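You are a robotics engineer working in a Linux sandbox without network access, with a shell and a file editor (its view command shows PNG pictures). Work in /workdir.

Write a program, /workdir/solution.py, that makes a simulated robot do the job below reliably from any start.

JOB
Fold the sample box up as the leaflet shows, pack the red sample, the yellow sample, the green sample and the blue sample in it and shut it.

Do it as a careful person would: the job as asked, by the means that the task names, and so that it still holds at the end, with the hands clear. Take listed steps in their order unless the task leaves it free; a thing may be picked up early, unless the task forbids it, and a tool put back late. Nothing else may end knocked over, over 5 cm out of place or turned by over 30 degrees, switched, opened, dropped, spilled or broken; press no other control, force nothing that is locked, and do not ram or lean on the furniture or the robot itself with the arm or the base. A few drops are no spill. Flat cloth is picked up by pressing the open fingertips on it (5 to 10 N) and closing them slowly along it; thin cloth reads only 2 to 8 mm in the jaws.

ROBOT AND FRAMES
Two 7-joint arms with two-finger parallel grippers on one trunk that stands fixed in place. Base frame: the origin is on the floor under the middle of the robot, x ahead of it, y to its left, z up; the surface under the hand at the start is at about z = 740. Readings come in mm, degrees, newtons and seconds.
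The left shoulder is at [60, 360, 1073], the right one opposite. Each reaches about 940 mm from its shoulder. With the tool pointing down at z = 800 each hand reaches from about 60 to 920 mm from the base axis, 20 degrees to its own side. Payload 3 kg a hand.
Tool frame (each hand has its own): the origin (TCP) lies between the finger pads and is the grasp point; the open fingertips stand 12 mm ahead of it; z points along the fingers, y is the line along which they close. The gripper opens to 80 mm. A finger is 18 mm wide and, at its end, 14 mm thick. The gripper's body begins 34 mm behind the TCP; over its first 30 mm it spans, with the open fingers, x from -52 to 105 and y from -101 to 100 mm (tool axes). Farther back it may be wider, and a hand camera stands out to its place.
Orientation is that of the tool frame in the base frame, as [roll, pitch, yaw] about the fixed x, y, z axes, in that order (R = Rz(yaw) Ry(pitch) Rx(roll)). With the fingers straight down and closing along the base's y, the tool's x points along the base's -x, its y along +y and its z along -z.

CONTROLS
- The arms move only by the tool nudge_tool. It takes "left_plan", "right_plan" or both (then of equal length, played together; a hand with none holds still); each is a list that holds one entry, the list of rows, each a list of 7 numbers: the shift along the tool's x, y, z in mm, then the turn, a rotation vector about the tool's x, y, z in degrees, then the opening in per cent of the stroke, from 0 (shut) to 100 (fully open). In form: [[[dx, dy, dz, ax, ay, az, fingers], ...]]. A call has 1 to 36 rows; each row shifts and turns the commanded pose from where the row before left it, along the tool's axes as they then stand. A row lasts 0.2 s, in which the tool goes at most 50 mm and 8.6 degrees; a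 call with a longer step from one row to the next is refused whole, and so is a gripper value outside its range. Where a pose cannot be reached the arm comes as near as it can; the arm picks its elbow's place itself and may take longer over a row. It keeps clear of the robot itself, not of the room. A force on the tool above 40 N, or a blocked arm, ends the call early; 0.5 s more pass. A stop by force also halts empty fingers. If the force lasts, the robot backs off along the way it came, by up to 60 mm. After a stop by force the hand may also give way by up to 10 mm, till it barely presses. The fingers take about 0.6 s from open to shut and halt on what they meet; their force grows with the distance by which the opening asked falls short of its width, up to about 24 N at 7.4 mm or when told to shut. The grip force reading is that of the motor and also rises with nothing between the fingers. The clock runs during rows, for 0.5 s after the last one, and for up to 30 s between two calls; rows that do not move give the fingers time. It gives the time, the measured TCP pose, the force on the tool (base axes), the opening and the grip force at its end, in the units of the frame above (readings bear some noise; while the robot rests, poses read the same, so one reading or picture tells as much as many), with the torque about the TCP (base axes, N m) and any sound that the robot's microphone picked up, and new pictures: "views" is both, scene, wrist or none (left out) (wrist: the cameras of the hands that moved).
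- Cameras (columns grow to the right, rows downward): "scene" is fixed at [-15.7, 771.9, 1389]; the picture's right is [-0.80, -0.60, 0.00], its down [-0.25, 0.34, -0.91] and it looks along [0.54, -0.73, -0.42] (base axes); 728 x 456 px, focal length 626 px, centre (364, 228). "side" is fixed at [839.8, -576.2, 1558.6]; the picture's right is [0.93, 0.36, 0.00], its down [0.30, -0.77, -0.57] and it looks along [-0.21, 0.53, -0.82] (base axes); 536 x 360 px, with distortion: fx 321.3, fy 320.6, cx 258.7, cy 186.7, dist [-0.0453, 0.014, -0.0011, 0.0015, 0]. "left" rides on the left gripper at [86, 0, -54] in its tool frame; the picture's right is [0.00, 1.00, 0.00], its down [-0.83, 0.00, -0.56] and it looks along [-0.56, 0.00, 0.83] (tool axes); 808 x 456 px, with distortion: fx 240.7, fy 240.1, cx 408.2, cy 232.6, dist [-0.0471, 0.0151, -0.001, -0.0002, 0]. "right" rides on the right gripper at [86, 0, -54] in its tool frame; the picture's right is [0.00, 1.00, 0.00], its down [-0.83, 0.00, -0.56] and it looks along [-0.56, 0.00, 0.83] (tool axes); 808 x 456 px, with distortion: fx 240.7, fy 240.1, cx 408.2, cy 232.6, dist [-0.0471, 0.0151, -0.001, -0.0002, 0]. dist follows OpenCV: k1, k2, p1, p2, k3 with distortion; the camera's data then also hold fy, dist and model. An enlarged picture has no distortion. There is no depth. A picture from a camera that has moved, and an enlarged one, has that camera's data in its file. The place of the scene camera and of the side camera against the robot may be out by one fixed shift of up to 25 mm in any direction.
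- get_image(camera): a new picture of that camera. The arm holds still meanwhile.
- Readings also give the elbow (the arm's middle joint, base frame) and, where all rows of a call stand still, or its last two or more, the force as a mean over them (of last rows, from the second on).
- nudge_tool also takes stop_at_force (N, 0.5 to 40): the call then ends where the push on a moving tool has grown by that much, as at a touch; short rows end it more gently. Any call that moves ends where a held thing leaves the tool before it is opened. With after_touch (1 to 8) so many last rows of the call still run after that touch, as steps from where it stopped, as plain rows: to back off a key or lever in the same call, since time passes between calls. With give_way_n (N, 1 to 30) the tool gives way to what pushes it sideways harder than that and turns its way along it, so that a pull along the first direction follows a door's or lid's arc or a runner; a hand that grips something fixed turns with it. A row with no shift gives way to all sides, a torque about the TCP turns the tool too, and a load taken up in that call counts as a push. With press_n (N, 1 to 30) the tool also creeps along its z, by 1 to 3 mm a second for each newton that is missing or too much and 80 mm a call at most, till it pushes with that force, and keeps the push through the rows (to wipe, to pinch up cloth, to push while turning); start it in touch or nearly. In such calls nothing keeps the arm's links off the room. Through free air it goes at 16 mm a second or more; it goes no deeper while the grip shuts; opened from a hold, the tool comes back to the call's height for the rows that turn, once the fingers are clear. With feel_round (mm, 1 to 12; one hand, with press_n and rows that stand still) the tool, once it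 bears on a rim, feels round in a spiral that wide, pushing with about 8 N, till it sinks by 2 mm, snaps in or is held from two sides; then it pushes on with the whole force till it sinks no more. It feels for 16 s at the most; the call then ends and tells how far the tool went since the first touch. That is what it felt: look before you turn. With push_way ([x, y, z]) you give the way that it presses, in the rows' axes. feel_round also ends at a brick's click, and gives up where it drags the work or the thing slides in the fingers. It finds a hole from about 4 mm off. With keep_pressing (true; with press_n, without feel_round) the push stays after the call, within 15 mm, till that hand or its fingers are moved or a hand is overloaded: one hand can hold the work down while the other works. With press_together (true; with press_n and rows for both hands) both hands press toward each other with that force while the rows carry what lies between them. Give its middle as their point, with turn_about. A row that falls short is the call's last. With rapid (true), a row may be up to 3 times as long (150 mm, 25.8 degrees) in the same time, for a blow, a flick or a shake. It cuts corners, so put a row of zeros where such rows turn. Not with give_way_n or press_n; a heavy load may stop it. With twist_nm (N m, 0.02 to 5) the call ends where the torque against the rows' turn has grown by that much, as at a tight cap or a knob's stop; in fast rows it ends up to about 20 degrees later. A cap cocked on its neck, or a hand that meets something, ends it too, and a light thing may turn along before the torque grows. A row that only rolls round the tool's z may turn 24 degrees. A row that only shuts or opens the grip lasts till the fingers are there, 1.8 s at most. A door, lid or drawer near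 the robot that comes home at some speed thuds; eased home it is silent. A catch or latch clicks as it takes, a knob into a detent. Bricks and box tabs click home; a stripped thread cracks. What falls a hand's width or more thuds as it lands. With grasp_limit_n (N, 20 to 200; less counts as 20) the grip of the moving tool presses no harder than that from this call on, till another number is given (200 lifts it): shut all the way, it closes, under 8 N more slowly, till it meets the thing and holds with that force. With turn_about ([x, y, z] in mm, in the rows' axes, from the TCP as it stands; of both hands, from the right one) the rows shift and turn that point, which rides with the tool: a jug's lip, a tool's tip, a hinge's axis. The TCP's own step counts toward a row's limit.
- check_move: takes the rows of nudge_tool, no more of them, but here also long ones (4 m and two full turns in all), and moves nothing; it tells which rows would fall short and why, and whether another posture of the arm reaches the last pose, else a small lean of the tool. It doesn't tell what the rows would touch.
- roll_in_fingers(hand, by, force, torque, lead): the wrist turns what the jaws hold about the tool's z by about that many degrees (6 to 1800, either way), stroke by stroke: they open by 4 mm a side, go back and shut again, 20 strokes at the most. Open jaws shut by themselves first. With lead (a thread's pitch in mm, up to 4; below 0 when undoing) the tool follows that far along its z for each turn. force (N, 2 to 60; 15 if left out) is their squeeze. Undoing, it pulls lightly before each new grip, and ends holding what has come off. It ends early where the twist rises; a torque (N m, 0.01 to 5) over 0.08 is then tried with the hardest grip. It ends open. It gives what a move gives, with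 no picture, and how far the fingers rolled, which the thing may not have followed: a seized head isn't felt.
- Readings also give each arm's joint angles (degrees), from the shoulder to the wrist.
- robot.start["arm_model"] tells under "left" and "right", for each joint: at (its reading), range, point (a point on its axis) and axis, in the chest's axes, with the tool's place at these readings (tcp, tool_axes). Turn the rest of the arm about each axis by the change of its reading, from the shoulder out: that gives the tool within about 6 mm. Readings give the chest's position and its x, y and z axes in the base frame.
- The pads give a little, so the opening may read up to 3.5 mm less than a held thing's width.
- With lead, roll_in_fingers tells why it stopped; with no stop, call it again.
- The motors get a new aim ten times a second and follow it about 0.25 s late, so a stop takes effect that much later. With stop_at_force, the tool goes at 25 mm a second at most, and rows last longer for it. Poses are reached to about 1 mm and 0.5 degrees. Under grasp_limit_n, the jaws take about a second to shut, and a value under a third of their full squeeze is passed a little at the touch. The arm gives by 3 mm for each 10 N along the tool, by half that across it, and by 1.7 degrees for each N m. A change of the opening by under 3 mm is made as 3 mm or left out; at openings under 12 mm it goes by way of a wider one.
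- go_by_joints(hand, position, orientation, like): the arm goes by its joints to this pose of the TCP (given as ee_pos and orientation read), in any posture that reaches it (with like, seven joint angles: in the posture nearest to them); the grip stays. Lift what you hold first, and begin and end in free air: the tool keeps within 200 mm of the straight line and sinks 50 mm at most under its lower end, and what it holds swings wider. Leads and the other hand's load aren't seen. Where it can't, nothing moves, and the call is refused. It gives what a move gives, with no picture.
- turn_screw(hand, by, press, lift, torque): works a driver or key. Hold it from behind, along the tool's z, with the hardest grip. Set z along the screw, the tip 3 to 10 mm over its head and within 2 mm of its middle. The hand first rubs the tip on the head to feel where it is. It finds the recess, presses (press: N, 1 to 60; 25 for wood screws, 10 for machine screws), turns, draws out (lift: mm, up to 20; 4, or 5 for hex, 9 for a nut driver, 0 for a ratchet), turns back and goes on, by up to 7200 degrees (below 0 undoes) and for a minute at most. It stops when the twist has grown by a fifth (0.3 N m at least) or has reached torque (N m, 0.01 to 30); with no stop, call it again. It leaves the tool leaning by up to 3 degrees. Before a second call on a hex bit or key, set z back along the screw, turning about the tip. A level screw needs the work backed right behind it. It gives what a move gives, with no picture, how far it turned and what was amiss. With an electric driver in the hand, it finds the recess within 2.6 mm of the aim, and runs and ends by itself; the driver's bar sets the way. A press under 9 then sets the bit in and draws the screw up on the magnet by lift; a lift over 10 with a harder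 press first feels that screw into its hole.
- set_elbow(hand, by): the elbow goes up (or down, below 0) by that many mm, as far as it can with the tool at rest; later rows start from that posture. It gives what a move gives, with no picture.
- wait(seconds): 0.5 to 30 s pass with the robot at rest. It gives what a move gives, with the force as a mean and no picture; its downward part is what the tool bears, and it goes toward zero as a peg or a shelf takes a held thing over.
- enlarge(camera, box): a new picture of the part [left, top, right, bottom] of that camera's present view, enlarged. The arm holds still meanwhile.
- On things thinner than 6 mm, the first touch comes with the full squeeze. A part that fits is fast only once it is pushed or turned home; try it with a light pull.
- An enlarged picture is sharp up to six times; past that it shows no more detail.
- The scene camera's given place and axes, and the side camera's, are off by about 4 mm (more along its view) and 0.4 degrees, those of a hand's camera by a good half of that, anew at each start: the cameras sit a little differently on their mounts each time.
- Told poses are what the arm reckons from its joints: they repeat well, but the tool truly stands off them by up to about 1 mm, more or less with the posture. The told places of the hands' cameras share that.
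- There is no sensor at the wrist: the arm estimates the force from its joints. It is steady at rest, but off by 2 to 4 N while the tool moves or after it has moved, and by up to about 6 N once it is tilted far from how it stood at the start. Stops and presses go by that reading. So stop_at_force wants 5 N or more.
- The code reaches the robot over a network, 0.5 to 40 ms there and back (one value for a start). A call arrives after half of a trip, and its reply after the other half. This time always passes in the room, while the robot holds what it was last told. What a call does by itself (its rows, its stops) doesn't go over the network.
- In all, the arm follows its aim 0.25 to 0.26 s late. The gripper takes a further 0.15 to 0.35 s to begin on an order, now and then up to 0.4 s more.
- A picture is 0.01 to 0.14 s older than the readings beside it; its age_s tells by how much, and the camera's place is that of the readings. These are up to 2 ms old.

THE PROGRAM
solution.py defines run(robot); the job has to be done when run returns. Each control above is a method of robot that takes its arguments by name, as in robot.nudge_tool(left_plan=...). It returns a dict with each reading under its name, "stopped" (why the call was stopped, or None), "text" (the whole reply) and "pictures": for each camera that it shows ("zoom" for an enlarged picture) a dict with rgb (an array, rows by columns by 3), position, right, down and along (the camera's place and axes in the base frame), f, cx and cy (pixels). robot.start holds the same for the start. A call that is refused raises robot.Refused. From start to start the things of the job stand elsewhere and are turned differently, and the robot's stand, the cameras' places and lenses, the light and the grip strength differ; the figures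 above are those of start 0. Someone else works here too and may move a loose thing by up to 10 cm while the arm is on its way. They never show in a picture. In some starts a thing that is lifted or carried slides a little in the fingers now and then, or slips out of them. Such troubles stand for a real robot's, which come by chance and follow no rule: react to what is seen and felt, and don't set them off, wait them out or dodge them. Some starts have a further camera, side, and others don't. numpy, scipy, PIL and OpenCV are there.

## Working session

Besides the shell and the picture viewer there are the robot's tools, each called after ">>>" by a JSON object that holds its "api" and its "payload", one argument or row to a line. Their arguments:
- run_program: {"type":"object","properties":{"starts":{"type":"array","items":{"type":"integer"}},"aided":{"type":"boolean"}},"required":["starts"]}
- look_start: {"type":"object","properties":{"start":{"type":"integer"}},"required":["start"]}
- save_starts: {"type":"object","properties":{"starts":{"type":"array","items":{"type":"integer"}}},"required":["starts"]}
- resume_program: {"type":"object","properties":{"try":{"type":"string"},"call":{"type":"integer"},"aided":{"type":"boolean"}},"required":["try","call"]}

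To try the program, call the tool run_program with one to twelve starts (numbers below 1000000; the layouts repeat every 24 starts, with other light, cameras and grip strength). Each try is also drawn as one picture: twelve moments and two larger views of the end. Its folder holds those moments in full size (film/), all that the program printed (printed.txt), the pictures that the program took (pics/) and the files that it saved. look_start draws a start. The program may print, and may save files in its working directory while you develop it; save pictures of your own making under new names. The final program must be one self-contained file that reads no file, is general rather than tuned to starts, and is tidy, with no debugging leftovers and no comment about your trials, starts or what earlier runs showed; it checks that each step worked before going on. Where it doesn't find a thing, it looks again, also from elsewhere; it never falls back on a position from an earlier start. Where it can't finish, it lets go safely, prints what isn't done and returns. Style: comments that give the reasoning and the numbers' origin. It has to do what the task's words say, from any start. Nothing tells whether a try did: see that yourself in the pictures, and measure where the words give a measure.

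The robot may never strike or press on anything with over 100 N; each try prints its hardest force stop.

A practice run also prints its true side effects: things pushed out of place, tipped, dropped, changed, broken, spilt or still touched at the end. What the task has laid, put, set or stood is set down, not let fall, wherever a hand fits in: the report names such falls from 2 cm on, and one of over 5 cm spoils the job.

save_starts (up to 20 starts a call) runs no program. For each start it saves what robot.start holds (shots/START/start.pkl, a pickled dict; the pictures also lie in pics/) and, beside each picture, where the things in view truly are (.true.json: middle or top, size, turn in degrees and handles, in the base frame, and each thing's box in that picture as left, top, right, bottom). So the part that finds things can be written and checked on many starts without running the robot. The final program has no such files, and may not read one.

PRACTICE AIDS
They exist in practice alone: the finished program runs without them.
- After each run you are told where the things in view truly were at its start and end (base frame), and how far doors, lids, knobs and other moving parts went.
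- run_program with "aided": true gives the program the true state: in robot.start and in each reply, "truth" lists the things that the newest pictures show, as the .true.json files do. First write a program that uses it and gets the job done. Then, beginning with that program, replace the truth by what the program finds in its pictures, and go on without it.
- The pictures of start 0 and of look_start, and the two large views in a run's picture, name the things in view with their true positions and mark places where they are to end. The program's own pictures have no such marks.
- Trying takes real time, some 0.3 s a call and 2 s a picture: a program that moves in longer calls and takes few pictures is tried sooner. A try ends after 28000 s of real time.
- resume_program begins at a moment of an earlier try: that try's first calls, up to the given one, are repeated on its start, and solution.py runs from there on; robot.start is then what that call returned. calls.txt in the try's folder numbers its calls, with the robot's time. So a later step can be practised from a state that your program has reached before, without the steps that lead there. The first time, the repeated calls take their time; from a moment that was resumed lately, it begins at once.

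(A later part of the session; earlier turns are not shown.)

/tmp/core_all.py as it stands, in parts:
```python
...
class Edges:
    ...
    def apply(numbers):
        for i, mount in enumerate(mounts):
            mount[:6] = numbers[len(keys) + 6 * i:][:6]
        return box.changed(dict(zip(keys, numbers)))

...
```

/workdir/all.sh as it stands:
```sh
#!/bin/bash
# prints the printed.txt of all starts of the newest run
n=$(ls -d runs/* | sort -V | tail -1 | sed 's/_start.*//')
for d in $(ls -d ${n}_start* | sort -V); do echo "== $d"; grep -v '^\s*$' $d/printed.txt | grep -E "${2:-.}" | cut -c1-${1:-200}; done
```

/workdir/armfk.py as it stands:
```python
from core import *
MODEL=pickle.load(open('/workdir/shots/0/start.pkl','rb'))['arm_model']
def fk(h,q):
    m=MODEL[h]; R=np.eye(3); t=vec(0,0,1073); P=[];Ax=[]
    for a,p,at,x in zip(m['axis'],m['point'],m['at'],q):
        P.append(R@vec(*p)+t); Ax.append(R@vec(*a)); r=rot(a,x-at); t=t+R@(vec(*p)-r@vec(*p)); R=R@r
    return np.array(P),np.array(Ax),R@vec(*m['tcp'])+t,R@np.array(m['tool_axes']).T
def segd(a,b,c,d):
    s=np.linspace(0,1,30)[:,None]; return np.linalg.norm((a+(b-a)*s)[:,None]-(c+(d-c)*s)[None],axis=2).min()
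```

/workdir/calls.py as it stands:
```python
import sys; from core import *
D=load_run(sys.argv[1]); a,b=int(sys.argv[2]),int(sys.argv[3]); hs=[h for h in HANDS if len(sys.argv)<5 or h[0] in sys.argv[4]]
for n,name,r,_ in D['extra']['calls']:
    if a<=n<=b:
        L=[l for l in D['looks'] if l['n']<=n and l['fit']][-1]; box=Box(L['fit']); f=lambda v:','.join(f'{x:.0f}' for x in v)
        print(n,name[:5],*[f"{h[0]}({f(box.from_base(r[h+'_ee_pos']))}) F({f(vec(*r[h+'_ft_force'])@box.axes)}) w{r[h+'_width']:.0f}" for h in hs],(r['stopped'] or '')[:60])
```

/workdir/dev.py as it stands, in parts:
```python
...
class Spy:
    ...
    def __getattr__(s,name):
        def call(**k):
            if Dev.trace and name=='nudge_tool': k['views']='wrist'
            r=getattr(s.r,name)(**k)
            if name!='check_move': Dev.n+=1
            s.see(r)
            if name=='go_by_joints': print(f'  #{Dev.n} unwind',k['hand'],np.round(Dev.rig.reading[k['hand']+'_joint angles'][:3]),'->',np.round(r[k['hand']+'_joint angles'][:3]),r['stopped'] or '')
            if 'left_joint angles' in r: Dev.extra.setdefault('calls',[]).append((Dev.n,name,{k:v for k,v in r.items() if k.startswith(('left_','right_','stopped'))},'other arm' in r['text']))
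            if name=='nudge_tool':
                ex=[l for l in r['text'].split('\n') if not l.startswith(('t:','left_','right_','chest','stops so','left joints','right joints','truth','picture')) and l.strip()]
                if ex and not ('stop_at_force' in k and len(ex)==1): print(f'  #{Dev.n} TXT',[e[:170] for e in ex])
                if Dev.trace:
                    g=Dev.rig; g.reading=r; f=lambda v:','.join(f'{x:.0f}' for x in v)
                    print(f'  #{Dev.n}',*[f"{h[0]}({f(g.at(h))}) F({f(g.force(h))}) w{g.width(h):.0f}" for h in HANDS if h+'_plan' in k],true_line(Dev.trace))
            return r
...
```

```bash
cd /workdir; ./all.sh 170 '^[^>#]|^#.*(NONE|see|look1)|>> .*(pack|shut)'; python3 guard.py 073
```

```text
== runs/073_start2
#28 see blue d(3.4,-4.8,-1) tilt0 0s
   edge504 ends -680 32
   left cost0 askew0 open50 (596,-92)->(619,7,0)
   off [-1.   3.  14.6] 0 tilt 0  |630,-302,1 y16 t0
   hand gap -7 at 232
   hand gap -5 at 256
   hand gap 6 at 298
   hand gap 6 at 318
  #357 TXT ['heard: click, click']
   hand gap 9 at 379
   hand gap -8 at 531
>> #541 pack['red'] t=1095 real=1317
   right cost5 askew-40 open60 (558,7)->(529,-23,60)
   off [-1.  -3.  14.6] 0 tilt 0  |594,-225,0 y0 t0
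   right cost0 askew0 open50 (530,-28)->(636,-251,0)
#579 see red d(5.0,-2.8,0) tilt0 0s
   off [-0.8  1.8 14.6] 0 tilt 0 BW45 |594,-225,0 y0 t0
>> #579 pack['yellow'] t=1160 real=1379
   right cost0 askew0 open50 (620,7)->(636,-207,0)
#586 see yellow d(3.5,-6.1,-3) tilt0 0s
   off [19.3 91.8 11.6] -53 tilt 0  |594,-225,0 y0 t0
   left cost1 askew0 open50 (659,-121)->(679,-98,210)
#595 see yellow d(2.2,-4.5,-3) tilt0 0s
   off [-2.   4.  14.6] -1 tilt 0  |594,-227,0 y0 t0
  #608 unwind left [-40. -25.  23.] -> [-18. -23.   2.] 
   right cost0 askew0 open50 (678,-97)->(636,-207,0)
#625 see yellow d(6.7,-3.9,-1) tilt0 0s
   off [ 0.3  1.8 14.6] 0 tilt 0 BW45 |594,-227,0 y0 t0
>> #625 pack['green'] t=1236 real=1446
   right cost0 askew0 open50 (772,-121)->(556,-251,180)
   off [-0.8  0.  14.6] 0 tilt 0 BW45 |594,-227,0 y0 t0
>> #644 pack['blue'] t=1265 real=1475
   right cost7 askew-40 open60 (851,-89)->(784,-83,0)
   off [12.   1.  14.6] -1 tilt 0 BW45 |594,-227,0 y0 t0
   right cost1 askew0 open50 (799,-85)->(556,-207,0)
   off [-0.7  1.  14.6] 0 tilt 0 BW45 |594,-227,0 y0 t0
>> #688 shut_lid t=1332 real=1544
#691 look1 NONE 72/203 2s d(1.8,-2.9,-0.2) NS85/90 FWG98/95
The box is folded, packed and shut.
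END 719 NS90 NBE89 FBE90 WT81 IW98 BW87 LID95 FL85 NW96 FWG95 |595,-229,0 y0 t0 real=1637
== runs/073_start4
   edge548 ends -480 232
#66 see blue d(24.8,23.0,0) tilt0 0s
raising a side: the finger has slipped off the card's edge
#116 see blue d(18.9,18.4,0) tilt0 0s
#144 see blue d(22.1,21.5,0) tilt0 0s
#172 see blue d(18.0,17.8,1) tilt0 0s
  #193 unwind left [-33.  -7.  54.] -> [ 9. -4. 12.] 
  #197 unwind right [-31.  18.  49.] -> [-4. 13. 22.] 
#198 see blue d(19.4,19.7,2) tilt0 0s
#222 see blue d(22.8,23.2,2) tilt0 0s
   hand gap -7 at 235
#246 see blue d(19.0,18.6,0) tilt0 0s
   hand gap -7 at 259
#270 see blue d(23.4,23.8,2) tilt0 0s
#290 see blue d(20.9,22.3,3) tilt0 0s
   hand gap 5 at 301
#310 see blue d(22.6,21.1,-1) tilt0 0s
#349 see blue d(23.4,22.0,0) tilt0 0s
  #356 TXT ['heard: click, click']
#363 see blue d(23.7,22.9,0) tilt0 0s
   hand gap 9 at 376
#471 see blue d(24.8,23.7,0) tilt0 0s
#493 see blue d(22.3,21.3,0) tilt0 0s
   hand gap -8 at 528
>> #538 pack['red'] t=1112 real=1281
   right cost0 askew0 open50 (602,107)->(658,-172,181)
   off [ 0.7  0.3 14.1] 0 tilt 0 BW45 |618,-149,0 y0 t0
>> #557 pack['yellow'] t=1155 real=1322
   left cost0 askew0 open50 (761,137)->(658,-128,181)
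   off [ 2.2  3.3 14.1] -1 tilt 0 BW45 |618,-148,0 y0 t0
>> #576 pack['green'] t=1191 real=1360
   left cost0 askew0 open50 (629,212)->(578,-173,181)
   off [ 1.7  2.2 14.1] 0 tilt 0 BW45 |618,-148,0 y0 t0
>> #595 pack['blue'] t=1222 real=1392
Stopped at: packing the blue sample. Not done: packing the samples, shutting the lid.
END 629 WT85 FL74 NW93 |618,-148,0 y0 t0 real=1419
== runs/073_start6
   edge504 ends -676 36
   left cost0 askew0 open50 (637,-70)->(709,-34,150)
   off [ 1. -1. 15.] 0 tilt 0  |663,-309,1 y-15 t0
   right cost0 askew0 open50 (533,-81)->(784,-79,120)
   off [ 1. -1. 15.] 0 tilt 0  |663,-309,1 y-15 t0
  #71 unwind left [-103.  -11.  138.] -> [ 8. 10. 30.] 
   hand gap -6 at 232
   hand gap -6 at 256
   hand gap 6 at 298
  #329 TXT ['stopped in row 4 (left hand): the held thing left the tool; the commanded pose is now the measured one']
  #331 TXT ['stopped in row 5 (left hand): the held thing left the tool; the commanded pose is now the measured one']
  #334 TXT ['stopped in row 3 (left hand): the held thing left the tool; the commanded pose is now the measured one']
  #336 TXT ['heard: click, click']
   hand gap 9 at 362
   hand gap -8 at 514
>> #524 pack['red'] t=1067 real=1266
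  #527 unwind left [-34. -23.  17.] -> [-18. -22.   2.] 
   right cost0 askew0 open50 (540,32)->(636,-248,0)
   off [ 0.2 -0.2 15. ] 0 tilt 0 BW45 |597,-226,0 y0 t0
>> #544 pack['yellow'] t=1102 real=1303
   right cost4 askew-40 open60 (630,22)->(604,11,0)
   off [ 0.  1. 15.] -1 tilt 0  |597,-226,0 y0 t0
   right cost0 askew0 open50 (602,12)->(636,-204,0)
   off [ 2.5 -0.2 15. ] 0 tilt 0 BW45 |597,-226,0 y0 t0
>> #582 pack['green'] t=1160 real=1365
   right cost0 askew0 open50 (783,-78)->(556,-248,180)
#601 see green d(-7.6,0.5,1) tilt0 0s
   off [ 0.2  0.4 15. ] 1 tilt 0 BW45 |597,-226,0 y0 t0
>> #601 pack['blue'] t=1191 real=1398
   left cost0 askew0 open50 (708,-33)->(556,-204,180)
   off [-0.5 -0.6 15. ] 0 tilt 0 BW45 |597,-226,0 y0 t0
  #624 unwind right [-94. -17. 102.] -> [8. 4. 1.] 
>> #627 shut_lid t=1239 real=1449
#630 look1 NONE 71/206 2s d(-1.0,0.1,0.4) NS86/91 WT79/83 IW100/96 FWG100/97
The box is folded, packed and shut.
END 658 NS91 NBE90 FBE90 WT87 IW92 BW87 LID93 FL86 NW95 FWG97 |597,-231,0 y1 t0 real=1545
== runs/073_start11
   edge552 ends -484 232
   left cost1 askew0 open50 (681,184)->(817,147,330)
   off [ 2.  -2.  14.6] -1 tilt 0  |699,-31,1 y-15 t0
  #100 TXT ['stopped in row 2 (right hand): the force on the tool passed its limit at 198 N (the readings are from after the stop); the commanded pose is now the measured
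turning the blank: stopped in row 2 (right hand): the force on the tool passed its limit at 198 N (the readings are from after the stop); the commanded pose is now the me
  #215 unwind left [-41.  -8.  62.] -> [ 9. -4. 14.] 
   hand gap -9 at 256
   hand gap -4 at 280
   hand gap 3 at 342
  #368 TXT ['stopped in row 5 (left hand): the held thing left the tool; the commanded pose is now the measured one']
  #385 TXT ['heard: click, click']
   hand gap 9 at 407
   hand gap -8 at 559
>> #569 pack['red'] t=1158 real=1412
   right cost0 askew0 open50 (600,187)->(662,-178,0)
#588 see red d(4.9,1.1,-1) tilt0 0s
   off [-3.9 -0.4 14.6] 0 tilt 0 BW45 |620,-155,0 y0 t0
>> #588 pack['yellow'] t=1200 real=1446
   left cost1 askew0 open50 (818,146)->(662,-134,180)
   off [-0.9 -1.4 14.6] 0 tilt 0 BW45 |620,-155,0 y0 t0
>> #607 pack['green'] t=1237 real=1477
   left cost7 askew-20 open60 (918,158)->(727,42,0)
   off [-1.  -1.  14.6] 0 tilt 0  |620,-155,0 y0 t0
   left cost0 askew0 open50 (726,40)->(582,-178,0)
  #639 TXT ['stopped in row 7 (left hand): the held thing left the tool; the commanded pose is now the measured one']
moving the green sample: stopped in row 7 (left hand): the held thing left the tool; the commanded pose is now the measured one
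#643 see green NONE
#647 see green NONE
#651 see green NONE
#655 see green NONE
#659 see green NONE
#663 see green NONE
Stopped at: the green sample is not to be seen. Not done: packing the samples, shutting the lid.
END 665 FL76 NW95 FWG96 |620,-155,0 y0 t0 real=1546
== runs/073_start13
   edge548 ends -676 36
   right cost0 askew0 open50 (631,-23)->(633,11,0)
   off [ 0.   1.  14.7] 1 tilt 0  |686,-272,1 y-11 t0
   right cost0 askew0 open50 (767,-54)->(768,-49,0)
   off [ 1.   0.  14.7] 0 tilt 0  |633,-239,1 y-9 t0
  #160 TXT ['the left forearm leant on something, up to 32 N', 'hardest press of base, trunk or arm so far: 35 N', 'stopped in row 27 (left hand): the force on the tool p
raising a side: stopped in row 27 (left hand): the force on the tool passed its limit at 46 N (the readings are from after the stop) (forearm on the other arm); the comma
  #161 TXT ['hardest press of base, trunk or arm so far: 35 N']
  #162 TXT ['hardest press of base, trunk or arm so far: 35 N']
  #163 TXT ['hardest press of base, trunk or arm so far: 35 N']
  #164 TXT ['hardest press of base, trunk or arm so far: 35 N']
  #165 TXT ['hardest press of base, trunk or arm so far: 35 N']
  #167 TXT ['hardest press of base, trunk or arm so far: 35 N']
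  #169 TXT ['hardest press of base, trunk or arm so far: 35 N']
  #170 TXT ['hardest press of base, trunk or arm so far: 35 N']
   right cost0 askew0 open50 (769,-49)->(768,-49,120)
  #171 TXT ['hardest press of base, trunk or arm so far: 35 N']
  #172 TXT ['hardest press of base, trunk or arm so far: 35 N']
  #173 TXT ['hardest press of base, trunk or arm so far: 35 N']
  #174 TXT ['hardest press of base, trunk or arm so far: 35 N']
  #176 TXT ['hardest press of base, trunk or arm so far: 35 N']
  #179 TXT ['hardest press of base, trunk or arm so far: 35 N']
  #180 TXT ['hardest press of base, trunk or arm so far: 35 N']
  #181 TXT ['hardest press of base, trunk or arm so far: 35 N']
  #182 TXT ['hardest press of base, trunk or arm so far: 35 N']
  #183 TXT ['hardest press of base, trunk or arm so far: 35 N', "stopped in row 12 (right hand): the force on the tool changed by as much as was asked; the commanded pose
  #184 TXT ['hardest press of base, trunk or arm so far: 35 N']
  #185 TXT ['hardest press of base, trunk or arm so far: 35 N']
  #186 TXT ['hardest press of base, trunk or arm so far: 35 N']
   off [ 0.   1.  14.7] 0 tilt 0  |664,-237,1 y1 t0
  #188 TXT ['hardest press of base, trunk or arm so far: 35 N']
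  #189 TXT ['hardest press of base, trunk or arm so far: 35 N']
  #191 TXT ['left hand out of reach, approached as far as the arm can: row 2 (row 2: the arm is stretched; short by 19.0 mm and 0.0 degrees)', 'hardest press of base, tru
raising a side: the left hand cannot reach its place
  #192 TXT ['hardest press of base, trunk or arm so far: 35 N']
  #193 TXT ['hardest press of base, trunk or arm so far: 35 N']
  #194 TXT ['hardest press of base, trunk or arm so far: 35 N']
  #195 TXT ['hardest press of base, trunk or arm so far: 35 N']
  #196 TXT ['hardest press of base, trunk or arm so far: 35 N']
  #198 TXT ['hardest press of base, trunk or arm so far: 35 N']
  #200 TXT ['hardest press of base, trunk or arm so far: 35 N']
  #201 TXT ['hardest press of base, trunk or arm so far: 35 N']
  #203 TXT ['left hand out of reach, approached as far as the arm can: row 1 (row 1: the arm is stretched; short by 19.0 mm and 0.0 degrees)', 'hardest press of base, tru
raising a side: the left hand cannot reach its place
  #204 TXT ['hardest press of base, trunk or arm so far: 35 N']
  #205 TXT ['hardest press of base, trunk or arm so far: 35 N']
  #206 TXT ['hardest press of base, trunk or arm so far: 35 N']
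  #207 TXT ['hardest press of base, trunk or arm so far: 35 N']
  #208 unwind left [ 59.   3. -29.] -> [ 7.  3. 23.] 
  #209 TXT ['hardest press of base, trunk or arm so far: 35 N']
  #211 TXT ['hardest press of base, trunk or arm so far: 35 N']
  #213 TXT ['hardest press of base, trunk or arm so far: 35 N']
  #214 TXT ['left hand out of reach, approached as far as the arm can: row 14 (row 14: the arm is stretched; short by 4.0 mm and 1.0 degrees)', 'hardest press of base, tr
  #216 TXT ['left hand out of reach, approached as far as the arm can: row 2 (row 2: the arm is stretched; short by 19.0 mm and 0.0 degrees)', 'hardest press of base, tru
raising a side: the left hand cannot reach its place
  #217 TXT ['hardest press of base, trunk or arm so far: 35 N']
  #218 TXT ['hardest press of base, trunk or arm so far: 35 N']
  #219 TXT ['hardest press of base, trunk or arm so far: 35 N']
  #220 TXT ['hardest press of base, trunk or arm so far: 35 N']
  #221 TXT ['hardest press of base, trunk or arm so far: 35 N']
  #223 TXT ['hardest press of base, trunk or arm so far: 35 N']
  #224 unwind right [-33.  22.  42.] -> [-10.  17.  17.] 
Stopped at: raising a side. Not done: folding the tray, folding the lid, packing the samples, shutting the lid.
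  #226 TXT ['hardest press of base, trunk or arm so far: 35 N']
  #227 TXT ['hardest press of base, trunk or arm so far: 35 N']
END 227 NS51 FS88 FBE-18 |664,-237,1 y1 t0 real=415
== runs/073_start16
   edge504 ends -580 132
  #69 unwind right [-31.  -5.  12.] -> [-15.  -5.  -4.] 
  #88 TXT ['stopped in row 2 (left hand): the force on the tool passed its limit at 40 N (the readings are from after the stop); the commanded pose is now the measured on
raising a side: stopped in row 2 (left hand): the force on the tool passed its limit at 40 N (the readings are from after the stop); the commanded pose is now the measure
  #136 TXT ['the right forearm leant on something, up to 36 N', 'hardest press of base, trunk or arm so far: 35 N']
  #138 TXT ['the right forearm leant on something, up to 13 N', 'hardest press of base, trunk or arm so far: 35 N']
  #139 TXT ['hardest press of base, trunk or arm so far: 35 N']
  #140 TXT ['hardest press of base, trunk or arm so far: 35 N']
  #141 TXT ['hardest press of base, trunk or arm so far: 35 N']
  #142 TXT ['hardest press of base, trunk or arm so far: 35 N']
  #143 TXT ['hardest press of base, trunk or arm so far: 35 N']
  #144 TXT ['hardest press of base, trunk or arm so far: 35 N']
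  #146 TXT ['hardest press of base, trunk or arm so far: 35 N']
  #148 TXT ['hardest press of base, trunk or arm so far: 35 N']
  #149 TXT ['hardest press of base, trunk or arm so far: 35 N']
  #151 TXT ['hardest press of base, trunk or arm so far: 35 N']
  #153 TXT ['hardest press of base, trunk or arm so far: 35 N']
  #154 TXT ['hardest press of base, trunk or arm so far: 35 N']
  #155 TXT ['hardest press of base, trunk or arm so far: 35 N']
  #156 TXT ['hardest press of base, trunk or arm so far: 35 N']
  #158 TXT ['hardest press of base, trunk or arm so far: 35 N']
  #160 TXT ['hardest press of base, trunk or arm so far: 35 N']
  #162 TXT ['hardest press of base, trunk or arm so far: 35 N']
  #163 TXT ['hardest press of base, trunk or arm so far: 35 N']
  #164 TXT ['hardest press of base, trunk or arm so far: 35 N']
  #165 TXT ['hardest press of base, trunk or arm so far: 35 N']
  #166 TXT ['hardest press of base, trunk or arm so far: 35 N']
  #167 TXT ['hardest press of base, trunk or arm so far: 35 N']
  #168 TXT ['hardest press of base, trunk or arm so far: 35 N']
  #170 TXT ['hardest press of base, trunk or arm so far: 35 N']
  #172 TXT ['hardest press of base, trunk or arm so far: 35 N']
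  #173 TXT ['hardest press of base, trunk or arm so far: 35 N']
  #175 TXT ['hardest press of base, trunk or arm so far: 35 N']
  #177 TXT ['hardest press of base, trunk or arm so far: 35 N']
  #178 TXT ['hardest press of base, trunk or arm so far: 35 N']
  #179 TXT ['hardest press of base, trunk or arm so far: 35 N']
  #180 TXT ['hardest press of base, trunk or arm so far: 35 N']
  #182 TXT ['hardest press of base, trunk or arm so far: 35 N']
  #184 TXT ['hardest press of base, trunk or arm so far: 35 N']
  #186 TXT ['hardest press of base, trunk or arm so far: 35 N']
  #187 TXT ['hardest press of base, trunk or arm so far: 35 N']
  #188 TXT ['hardest press of base, trunk or arm so far: 35 N']
  #189 TXT ['hardest press of base, trunk or arm so far: 35 N']
  #190 TXT ['hardest press of base, trunk or arm so far: 35 N']
< truncated lines 264-333 >
...ase, trunk or arm so far: 35 N']
  #289 TXT ['hardest press of base, trunk or arm so far: 35 N']
  #290 TXT ['hardest press of base, trunk or arm so far: 35 N']
  #292 TXT ['hardest press of base, trunk or arm so far: 35 N']
  #294 TXT ['hardest press of base, trunk or arm so far: 35 N']
  #295 TXT ['hardest press of base, trunk or arm so far: 35 N']
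  #296 TXT ['hardest press of base, trunk or arm so far: 35 N']
  #297 TXT ['hardest press of base, trunk or arm so far: 35 N']
  #298 TXT ['hardest press of base, trunk or arm so far: 35 N']
  #299 TXT ['hardest press of base, trunk or arm so far: 35 N']
  #300 TXT ['hardest press of base, trunk or arm so far: 35 N']
  #301 TXT ['hardest press of base, trunk or arm so far: 35 N']
  #302 TXT ['hardest press of base, trunk or arm so far: 35 N']
  #303 TXT ['hardest press of base, trunk or arm so far: 35 N']
  #304 TXT ['hardest press of base, trunk or arm so far: 35 N']
  #305 TXT ['hardest press of base, trunk or arm so far: 35 N']
  #306 TXT ['hardest press of base, trunk or arm so far: 35 N']
  #307 TXT ['hardest press of base, trunk or arm so far: 35 N']
  #308 TXT ['hardest press of base, trunk or arm so far: 35 N']
  #309 TXT ['hardest press of base, trunk or arm so far: 35 N']
  #310 TXT ['hardest press of base, trunk or arm so far: 35 N']
  #311 TXT ['hardest press of base, trunk or arm so far: 35 N']
  #312 TXT ['hardest press of base, trunk or arm so far: 35 N']
  #313 TXT ['hardest press of base, trunk or arm so far: 35 N']
  #314 TXT ['hardest press of base, trunk or arm so far: 35 N']
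  #315 TXT ['hardest press of base, trunk or arm so far: 35 N']
  #316 TXT ['hardest press of base, trunk or arm so far: 35 N']
  #317 TXT ['hardest press of base, trunk or arm so far: 35 N']
  #318 TXT ['hardest press of base, trunk or arm so far: 35 N']
  #319 TXT ['hardest press of base, trunk or arm so far: 35 N']
  #321 TXT ['hardest press of base, trunk or arm so far: 35 N']
  #323 TXT ['hardest press of base, trunk or arm so far: 35 N']
  #324 TXT ['hardest press of base, trunk or arm so far: 35 N']
  #325 TXT ['hardest press of base, trunk or arm so far: 35 N']
  #327 TXT ['hardest press of base, trunk or arm so far: 35 N']
  #329 TXT ['heard: click, click', 'hardest press of base, trunk or arm so far: 35 N']
  #330 TXT ['hardest press of base, trunk or arm so far: 35 N']
  #331 TXT ['hardest press of base, trunk or arm so far: 35 N']
  #332 TXT ['hardest press of base, trunk or arm so far: 35 N']
  #333 TXT ['hardest press of base, trunk or arm so far: 35 N']
  #335 TXT ['hardest press of base, trunk or arm so far: 35 N']
  #337 TXT ['hardest press of base, trunk or arm so far: 35 N']
  #338 TXT ['hardest press of base, trunk or arm so far: 35 N']
  #340 TXT ['hardest press of base, trunk or arm so far: 35 N']
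  #342 TXT ['hardest press of base, trunk or arm so far: 35 N']
  #343 TXT ['hardest press of base, trunk or arm so far: 35 N']
  #344 TXT ['hardest press of base, trunk or arm so far: 35 N']
  #345 TXT ['hardest press of base, trunk or arm so far: 35 N']
  #346 TXT ['hardest press of base, trunk or arm so far: 35 N']
  #347 TXT ['hardest press of base, trunk or arm so far: 35 N']
  #348 TXT ['hardest press of base, trunk or arm so far: 35 N']
  #349 TXT ['hardest press of base, trunk or arm so far: 35 N']
  #351 TXT ['hardest press of base, trunk or arm so far: 35 N']
  #352 TXT ['hardest press of base, trunk or arm so far: 35 N']
  #353 TXT ['hardest press of base, trunk or arm so far: 35 N']
   hand gap 9 at 349
  #354 TXT ['hardest press of base, trunk or arm so far: 35 N']
  #355 TXT ['hardest press of base, trunk or arm so far: 35 N']
  #356 TXT ['hardest press of base, trunk or arm so far: 35 N']
  #358 TXT ['hardest press of base, trunk or arm so far: 35 N']
  #360 TXT ['hardest press of base, trunk or arm so far: 35 N']
  #361 TXT ['hardest press of base, trunk or arm so far: 35 N']
  #363 TXT ['hardest press of base, trunk or arm so far: 35 N']
  #365 TXT ['hardest press of base, trunk or arm so far: 35 N']
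  #366 TXT ['hardest press of base, trunk or arm so far: 35 N']
  #367 TXT ['hardest press of base, trunk or arm so far: 35 N']
  #368 TXT ['hardest press of base, trunk or arm so far: 35 N']
  #369 TXT ['hardest press of base, trunk or arm so far: 35 N']
  #370 TXT ['hardest press of base, trunk or arm so far: 35 N']
  #372 TXT ['hardest press of base, trunk or arm so far: 35 N']
  #373 TXT ['hardest press of base, trunk or arm so far: 35 N']
  #374 TXT ['hardest press of base, trunk or arm so far: 35 N']
  #375 TXT ['hardest press of base, trunk or arm so far: 35 N']
  #376 TXT ['hardest press of base, trunk or arm so far: 35 N']
  #377 TXT ['hardest press of base, trunk or arm so far: 35 N']
  #379 TXT ['hardest press of base, trunk or arm so far: 35 N']
  #381 TXT ['hardest press of base, trunk or arm so far: 35 N']
  #382 TXT ['hardest press of base, trunk or arm so far: 35 N']
#383 look1 ok 83/110 2s d(0.7,-20.3,0.0) NS87/90
  #384 TXT ['hardest press of base, trunk or arm so far: 35 N']
#385 look1 ok 95/123 2s d(0.7,-12.1,0.0) NS87/90
  #386 TXT ['hardest press of base, trunk or arm so far: 35 N']
  #388 TXT ['hardest press of base, trunk or arm so far: 35 N']
  #390 TXT ['hardest press of base, trunk or arm so far: 35 N']
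  #391 TXT ['hardest press of base, trunk or arm so far: 35 N']
  #392 TXT ['hardest press of base, trunk or arm so far: 35 N']
  #393 TXT ['hardest press of base, trunk or arm so far: 35 N']
  #394 TXT ['hardest press of base, trunk or arm so far: 35 N']
  #395 TXT ['hardest press of base, trunk or arm so far: 35 N']
  #397 TXT ['hardest press of base, trunk or arm so far: 35 N']
  #398 TXT ['hardest press of base, trunk or arm so far: 35 N']
  #399 TXT ['hardest press of base, trunk or arm so far: 35 N']
  #400 TXT ['hardest press of base, trunk or arm so far: 35 N']
  #401 TXT ['hardest press of base, trunk or arm so far: 35 N']
  #402 TXT ['hardest press of base, trunk or arm so far: 35 N']
  #404 TXT ['hardest press of base, trunk or arm so far: 35 N']
  #406 TXT ['hardest press of base, trunk or arm so far: 35 N']
  #407 TXT ['hardest press of base, trunk or arm so far: 35 N']
  #409 TXT ['hardest press of base, trunk or arm so far: 35 N']
  #411 TXT ['hardest press of base, trunk or arm so far: 35 N']
  #412 TXT ['hardest press of base, trunk or arm so far: 35 N']
  #413 TXT ['hardest press of base, trunk or arm so far: 35 N']
  #414 TXT ['hardest press of base, trunk or arm so far: 35 N']
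  #415 TXT ['hardest press of base, trunk or arm so far: 35 N']
  #416 TXT ['hardest press of base, trunk or arm so far: 35 N']
  #418 TXT ['hardest press of base, trunk or arm so far: 35 N']
  #419 TXT ['hardest press of base, trunk or arm so far: 35 N']
  #420 TXT ['hardest press of base, trunk or arm so far: 35 N']
  #421 TXT ['hardest press of base, trunk or arm so far: 35 N']
  #422 TXT ['hardest press of base, trunk or arm so far: 35 N']
  #423 TXT ['hardest press of base, trunk or arm so far: 35 N']
  #425 TXT ['hardest press of base, trunk or arm so far: 35 N']
  #427 TXT ['hardest press of base, trunk or arm so far: 35 N']
  #428 TXT ['hardest press of base, trunk or arm so far: 35 N']
  #430 TXT ['hardest press of base, trunk or arm so far: 35 N']
  #432 TXT ['hardest press of base, trunk or arm so far: 35 N']
  #433 TXT ['hardest press of base, trunk or arm so far: 35 N']
  #435 TXT ['hardest press of base, trunk or arm so far: 35 N']
  #437 TXT ['hardest press of base, trunk or arm so far: 35 N']
  #439 TXT ['hardest press of base, trunk or arm so far: 35 N']
  #440 TXT ['hardest press of base, trunk or arm so far: 35 N']
  #441 TXT ['hardest press of base, trunk or arm so far: 35 N']
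  #442 TXT ['hardest press of base, trunk or arm so far: 35 N']
  #443 TXT ['hardest press of base, trunk or arm so far: 35 N']
  #444 TXT ['hardest press of base, trunk or arm so far: 35 N']
  #445 TXT ['hardest press of base, trunk or arm so far: 35 N']
  #447 TXT ['hardest press of base, trunk or arm so far: 35 N']
  #449 TXT ['hardest press of base, trunk or arm so far: 35 N']
  #450 TXT ['hardest press of base, trunk or arm so far: 35 N']
  #452 TXT ['hardest press of base, trunk or arm so far: 35 N']
  #454 TXT ['hardest press of base, trunk or arm so far: 35 N']
  #455 TXT ['hardest press of base, trunk or arm so far: 35 N']
  #457 TXT ['hardest press of base, trunk or arm so far: 35 N']
  #459 TXT ['hardest press of base, trunk or arm so far: 35 N']
  #461 TXT ['hardest press of base, trunk or arm so far: 35 N']
  #462 TXT ['hardest press of base, trunk or arm so far: 35 N']
  #463 TXT ['hardest press of base, trunk or arm so far: 35 N']
  #464 TXT ['hardest press of base, trunk or arm so far: 35 N']
  #465 TXT ['hardest press of base, trunk or arm so far: 35 N']
  #466 TXT ['hardest press of base, trunk or arm so far: 35 N']
  #467 TXT ['hardest press of base, trunk or arm so far: 35 N']
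  #469 TXT ['hardest press of base, trunk or arm so far: 35 N']
  #471 TXT ['hardest press of base, trunk or arm so far: 35 N']
  #472 TXT ['hardest press of base, trunk or arm so far: 35 N']
  #474 TXT ['hardest press of base, trunk or arm so far: 35 N']
  #476 TXT ['hardest press of base, trunk or arm so far: 35 N']
  #477 TXT ['hardest press of base, trunk or arm so far: 35 N']
  #479 TXT ['hardest press of base, trunk or arm so far: 35 N']
  #481 TXT ['hardest press of base, trunk or arm so far: 35 N']
  #483 TXT ['hardest press of base, trunk or arm so far: 35 N']
  #484 TXT ['hardest press of base, trunk or arm so far: 35 N']
  #485 TXT ['hardest press of base, trunk or arm so far: 35 N']
  #486 TXT ['hardest press of base, trunk or arm so far: 35 N']
  #487 TXT ['hardest press of base, trunk or arm so far: 35 N']
  #488 TXT ['hardest press of base, trunk or arm so far: 35 N']
  #489 TXT ['hardest press of base, trunk or arm so far: 35 N']
  #491 TXT ['hardest press of base, trunk or arm so far: 35 N']
  #493 TXT ['hardest press of base, trunk or arm so far: 35 N']
  #494 TXT ['hardest press of base, trunk or arm so far: 35 N']
  #496 TXT ['hardest press of base, trunk or arm so far: 35 N']
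  #498 TXT ['hardest press of base, trunk or arm so far: 35 N']
  #499 TXT ['hardest press of base, trunk or arm so far: 35 N']
  #500 TXT ['hardest press of base, trunk or arm so far: 35 N']
  #501 TXT ['hardest press of base, trunk or arm so far: 35 N']
  #502 TXT ['hardest press of base, trunk or arm so far: 35 N']
  #503 TXT ['hardest press of base, trunk or arm so far: 35 N']
  #504 TXT ['hardest press of base, trunk or arm so far: 35 N']
  #505 TXT ['hardest press of base, trunk or arm so far: 35 N']
  #507 TXT ['hardest press of base, trunk or arm so far: 35 N']
  #508 TXT ['hardest press of base, trunk or arm so far: 35 N']
  #509 TXT ['hardest press of base, trunk or arm so far: 35 N']
   hand gap -8 at 505
  #510 TXT ['hardest press of base, trunk or arm so far: 35 N']
  #511 TXT ['hardest press of base, trunk or arm so far: 35 N']
  #512 TXT ['hardest press of base, trunk or arm so far: 35 N']
  #514 TXT ['hardest press of base, trunk or arm so far: 35 N']
>> #515 pack['red'] t=1056 real=1241
  #516 TXT ['hardest press of base, trunk or arm so far: 35 N']
  #517 TXT ['hardest press of base, trunk or arm so far: 35 N']
   right cost0 askew0 open50 (555,128)->(636,-273,0)
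  #518 TXT ['hardest press of base, trunk or arm so far: 35 N']
  #519 TXT ['hardest press of base, trunk or arm so far: 35 N']
  #520 TXT ['hardest press of base, trunk or arm so far: 35 N']
  #521 TXT ['hardest press of base, trunk or arm so far: 35 N']
  #523 TXT ['hardest press of base, trunk or arm so far: 35 N']
  #526 TXT ['hardest press of base, trunk or arm so far: 35 N']
  #527 TXT ['hardest press of base, trunk or arm so far: 35 N']
  #528 TXT ['hardest press of base, trunk or arm so far: 35 N']
  #529 TXT ['hardest press of base, trunk or arm so far: 35 N']
  #531 TXT ['hardest press of base, trunk or arm so far: 35 N']
  #532 TXT ['hardest press of base, trunk or arm so far: 35 N']
  #533 TXT ['hardest press of base, trunk or arm so far: 35 N']
   off [-0.9  0.9 15. ] 0 tilt 0 BW45 |595,-249,0 y0 t0
>> #534 pack['yellow'] t=1099 real=1283
  #535 TXT ['hardest press of base, trunk or arm so far: 35 N']
  #536 TXT ['hardest press of base, trunk or arm so far: 35 N']
  #537 TXT ['hardest press of base, trunk or arm so far: 35 N']
#538 see yellow d(3.1,-4.2,1) tilt0 0s
  #539 TXT ['hardest press of base, trunk or arm so far: 35 N']
  #540 TXT ['hardest press of base, trunk or arm so far: 35 N']
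  #541 TXT ['hardest press of base, trunk or arm so far: 35 N']
  #543 TXT ['hardest press of base, trunk or arm so far: 35 N']
  #544 TXT ['hardest press of base, trunk or arm so far: 35 N']
  #545 TXT ['hardest press of base, trunk or arm so far: 35 N']
  #547 TXT ['hardest press of base, trunk or arm so far: 35 N']
  #548 TXT ['hardest press of base, trunk or arm so far: 35 N']
  #549 TXT ['hardest press of base, trunk or arm so far: 35 N']
  #551 TXT ['hardest press of base, trunk or arm so far: 35 N']
  #552 TXT ['hardest press of base, trunk or arm so far: 35 N']
  #553 TXT ['hardest press of base, trunk or arm so far: 35 N']
  #555 TXT ['hardest press of base, trunk or arm so far: 35 N']
  #556 TXT ['hardest press of base, trunk or arm so far: 35 N']
  #557 TXT ['hardest press of base, trunk or arm so far: 35 N']
  #559 TXT ['hardest press of base, trunk or arm so far: 35 N']
  #560 TXT ['hardest press of base, trunk or arm so far: 35 N']
  #561 TXT ['hardest press of base, trunk or arm so far: 35 N']
  #563 TXT ['hardest press of base, trunk or arm so far: 35 N']
  #564 TXT ['hardest press of base, trunk or arm so far: 35 N']
  #565 TXT ['hardest press of base, trunk or arm so far: 35 N']
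Stopped at: packing the yellow sample. Not done: packing the samples, shutting the lid.
  #567 TXT ['hardest press of base, trunk or arm so far: 35 N']
  #568 TXT ['hardest press of base, trunk or arm so far: 35 N']
END 568 NFE90 FFE90 FW89 WT84 IW95 |595,-249,0 y0 t0 real=1314
073_start11 turn_ear[-1, 1] guard106 F30; lift_inner_wall F30
073_start13 raise_side[1] guard106; raise_side[-1] Lfar709; raise_side[-1] Lfar719; raise_side[-1] Lfar719; raise_side[-1] Lfar719
073_start16 raise_side[1] guard112; raise_side[-1] Rnear300; turn_ear[1, 1] guard120; lift_inner_wall F30; raise_front guard114; roll_inner_wall guard113 Lfar703; bend_in_air[('wing', -1)] Lfar710; bend_in_air['flap'] Lfar702; crease_on_table['flap'] Lfar703; crease_on_table[('wing', 1)] Lfar704; crease_on_table[('wing', -1)] Lfar706
073_start2 raise_side[1] guard116; raise_side[-1] Rnear298; turn_ear[-1, -1] F30; turn_ear[-1, 1] guard123; raise_front guard122; raise_front guard122; roll_inner_wall guard123; pack['yellow'] Lfar704
073_start4 turn_ear[-1, 1] guard106
073_start6 drag_blank guard116; raise_side[1] guard114; raise_side[-1] Rnear299; turn_ear[-1, 1] guard120
```

```bash
cd /workdir; sed -i "s/'right joints','truth','picture'))/'right joints','truth','picture','hardest'))/" dev.py; sed -i "s/| grep -E \"\${2:-.}\"/| grep -v \"TXT \\\\['hardest\" | grep -E \"\${2:-.}\"/" all.sh; cat all.sh | tail -1; python3 calls.py 073_start11 84 103 | grep -v get_i; grep -E "^#(6[0-9]|[789][0-9]|1[0-2][0-9]) " runs/073_start11/printed.txt | cut -c1-120; echo; python3 calls.py 073_start16 84 90| grep -v get_i;  python3 calls.py 073_start16 132 140| grep -v get_i; echo; python3 calls.py 073_start13 150 162| grep -v get_i
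```

```text
for d in $(ls -d ${n}_start* | sort -V); do echo "== $d"; grep -v '^\s*$' $d/printed.txt | grep -v "TXT \['hardest" | grep -E "${2:-.}" | cut -c1-${1:-200}; done
84 nudge l(-161,308,260) F(1,1,-0) w80 r(-16,-52,190) F(-1,-1,0) w80 
86 nudge l(-116,325,260) F(1,1,-0) w80 r(-19,-51,190) F(-1,-1,0) w80 
87 nudge l(-116,325,260) F(1,1,-0) w80 r(-19,-51,190) F(-1,-1,0) w80 
88 nudge l(-115,325,260) F(1,2,-0) w80 r(-1,-140,109) F(1,2,0) w80 
90 nudge l(-117,325,260) F(0,1,0) w80 r(-1,-140,55) F(0,1,-0) w80 
91 nudge l(-117,325,260) F(0,1,1) w80 r(-0,-141,16) F(-1,-1,1) w80 
92 nudge l(-117,325,260) F(0,1,0) w80 r(0,-140,15) F(-5,-1,13) w80 
93 nudge l(-117,325,260) F(0,1,0) w80 r(0,-140,15) F(-5,-1,13) w80 
94 nudge l(-1,140,109) F(0,1,-1) w80 r(1,-140,15) F(-4,-2,12) w80 
96 nudge l(-0,140,55) F(1,0,1) w80 r(-1,-140,15) F(-4,-2,13) w80 
97 nudge l(0,141,17) F(2,2,-0) w80 r(-1,-140,15) F(-4,-3,13) w80 
98 nudge l(-0,141,15) F(-3,5,9) w80 r(-1,-140,15) F(-3,-3,12) w80 
99 nudge l(-0,141,15) F(-1,4,10) w80 r(-1,-140,15) F(-3,-2,12) w80 
100 nudge l(-0,139,15) F(1,3,4) w80 r(-1,-137,15) F(-2,-4,5) w80 stopped in row 2 (right hand): the force on the tool passed 
101 nudge l(-1,138,149) F(1,2,-1) w80 r(-2,-137,149) F(-1,-0,0) w80 
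102 nudge l(-2,199,149) F(1,-0,-1) w80 r(-2,-197,148) F(-0,-1,0) w80 
103 nudge l(-2,199,149) F(1,-0,-1) w80 r(-2,-197,148) F(-0,-1,-0) w80 
#63 look2 ok 689/689 0s d(1.3,0.2,-0.8) 
#85 look2 ok 692/692 0s d(1.3,0.6,-0.6) 
#108 look2 ok 659/659 0s d(1.6,0.7,0.2) 

84 nudge l(-31,53,16) F(-8,6,24) w80 r(156,-51,55) F(1,1,0) w0 
85 nudge l(-30,53,16) F(-7,6,23) w80 r(155,-51,14) F(-1,1,6) w0 
86 nudge l(-31,53,16) F(-7,6,24) w80 r(148,-53,14) F(9,0,2) w0 
87 nudge l(-31,52,16) F(-6,5,23) w80 r(116,-53,54) F(5,-1,4) w0 
88 nudge l(-31,52,16) F(-2,5,9) w80 r(114,-51,65) F(0,0,0) w0 stopped in row 2 (left hand): the force on the tool passed i
89 nudge l(-30,52,149) F(-2,2,2) w80 r(114,-52,198) F(0,0,-1) w0 
90 nudge l(-31,113,149) F(-1,2,0) w80 r(114,-111,199) F(-0,2,1) w0 
132 nudge l(23,55,16) F(1,6,23) w80 r(-161,-50,79) F(1,1,0) w0 
133 nudge l(23,55,16) F(1,6,23) w80 r(-161,-49,54) F(0,0,0) w0 
134 nudge l(23,55,16) F(1,6,23) w80 r(-163,-51,29) F(-0,2,1) w0 
135 nudge l(23,55,16) F(1,5,22) w80 r(-84,-51,45) F(-2,1,4) w0 
136 nudge l(23,55,16) F(-1,11,23) w80 r(-71,-51,32) F(-5,1,21) w0 
137 wait l(23,55,16) F(-2,0,27) w80 r(-70,-51,30) F(-1,6,12) w0 
138 nudge l(23,55,16) F(0,7,23) w80 r(-129,-51,50) F(2,2,0) w0 
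139 nudge l(23,55,16) F(-0,6,23) w80 r(-129,-51,65) F(0,2,-1) w0 
140 nudge l(23,55,16) F(-0,7,23) w80 r(-129,-161,95) F(-0,1,-1) w0 

150 nudge l(25,53,15) F(-4,2,17) w80 r(-160,-48,110) F(1,-1,1) w0 
151 nudge l(25,52,15) F(-5,4,24) w80 r(-160,-48,110) F(1,-1,2) w0 
153 nudge l(24,53,15) F(-5,3,25) w80 r(-156,-49,55) F(-0,0,1) w0 
154 nudge l(24,53,15) F(-4,3,24) w80 r(-156,-50,12) F(0,2,1) w0 
155 nudge l(26,53,15) F(2,1,21) w80 r(-143,-52,10) F(-9,-3,-0) w0 
156 nudge l(27,54,15) F(5,0,21) w79 r(-108,-50,52) F(-4,-0,4) w0 
157 nudge l(27,54,15) F(5,1,20) w79 r(-161,-50,79) F(1,-0,1) w0 
158 nudge l(27,54,15) F(4,1,22) w79 r(-161,-49,54) F(-0,-1,2) w0 
159 nudge l(27,54,15) F(4,1,22) w79 r(-163,-51,28) F(-0,1,2) w0 
160 nudge l(29,56,16) F(1,-0,2) w80 r(-87,-50,46) F(0,0,2) w0 stopped in row 27 (left hand): the force on the tool passed 
161 nudge l(28,55,148) F(2,-2,-0) w80 r(-88,-49,179) F(0,1,-2) w0 
162 nudge l(28,115,148) F(2,-2,-0) w80 r(-87,-110,179) F(1,2,1) w0 
```

```bash
cd /workdir; grep -h "force on the tool passed" runs/0[4-7]*/printed.txt | grep TXT | sed 's/(the readings.*//' | cut -c1-130 | tail -12; grep -B3 "passed its limit" runs/073_start4/printed.txt | cut -c1-150; cat > /tmp/bb.py <<'E'
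import mujoco,numpy as np
from scipy.spatial.transform import Rotation as R
def test(a,b,tilt,jit,yawj,place,n=60000,pen=(1e-5,3e-4)):
    m=mujoco.MjModel.from_xml_string(f'<mujoco><worldbody><geom type="box" size="{a[0]} {a[1]} {a[2]}"/><body><freejoint/><geom type="box" size="{b[0]} {b[1]} {b[2]}"/></body></worldbody></mujoco>')
    d=mujoco.MjData(m); g=np.random.default_rng(0); bad=0; worst=0
    C=np.array([(x,y,z) for x in(-1,1) for y in(-1,1) for z in(-1,1)])*b
    for i in range(n):
        r=R.from_euler('xyz',[g.normal()*jit,tilt+g.normal()*jit,g.normal()*yawj],degrees=True); p=g.uniform(*pen)
        d.qpos[:3]=[*place(g),a[2]-r.apply(C)[:,2].min()-p]; d.qpos[3:]=r.as_quat(scalar_first=True)
        mujoco.mj_kinematics(m,d); mujoco.mj_collision(m,d)
        if d.ncon:
            e=-d.contact.dist.min()-p
            if e>2e-4: bad+=1; worst=max(worst,e)
    return bad,round(worst*1e3,1)
card=np.array([.0875,.066,.0015]); tip=np.array([.00875,.0066,.009]); table=np.array([.35,.6,.015])
for tilt,jit,yj in ((0,.01,1),(0,.2,1),(0,.2,20),(3,.2,1),(8,.2,1),(8,.2,20)):
    print('tip',tilt,jit,yj,test(card,tip,tilt,jit,yj,lambda g:g.uniform(-.05,.05,2)))
for jit,yj in ((.003,1),(.03,1),(.03,15)):
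    print('card inside',jit,yj,test(table,card,0,jit,yj,lambda g:g.uniform(-.1,.1,2)),'at edge',test(table,card,0,jit,yj,lambda g:(g.uniform(-.32,-.27),g.uniform(-.1,.1))))
E
python3 /tmp/bb.py
```

```text
  #212 TXT ['stopped in row 5 (right hand): the force on the tool passed its limit at 47 N 
  #168 TXT ['stopped in row 3 (right hand): the force on the tool passed its limit at 47 N 
  #233 TXT ['stopped in row 4 (left hand): the force on the tool passed its limit at 44 N 
  #179 TXT ['stopped in row 2 (right hand): the force on the tool passed its limit at 40 N 
  #199 TXT ['stopped in row 3 (right hand): the force on the tool passed its limit at 46 N 
  #219 TXT ['stopped in row 3 (right hand): the force on the tool passed its limit at 44 N 
  #379 TXT ['stopped in row 3 (left hand): the force on the tool passed its limit at 40 N 
  #432 TXT ['stopped in row 4 (left hand): the force on the tool passed its limit at 48 N 
  #56 TXT ['stopped in row 6 (right hand): the force on the tool passed its limit at 40 N 
  #100 TXT ['stopped in row 2 (right hand): the force on the tool passed its limit at 198 N 
  #160 TXT ['the left forearm leant on something, up to 32 N', 'hardest press of base, trunk or arm so far: 35 N', 'stopped in row
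  #88 TXT ['stopped in row 2 (left hand): the force on the tool passed its limit at 40 N 
tip 0 0.01 1 (0, 0.0)
tip 0 0.2 1 (0, 0.0)
tip 0 0.2 20 (0, 0.0)
tip 3 0.2 1 (0, 0.0)
tip 8 0.2 1 (0, 0.0)
tip 8 0.2 20 (0, 0.0)
card inside 0.003 1 (0, 0.0) at edge (0, 0.0)
card inside 0.03 1 (0, 0.0) at edge (0, 0.0)
card inside 0.03 15 (0, 0.0) at edge (0, 0.0)
```

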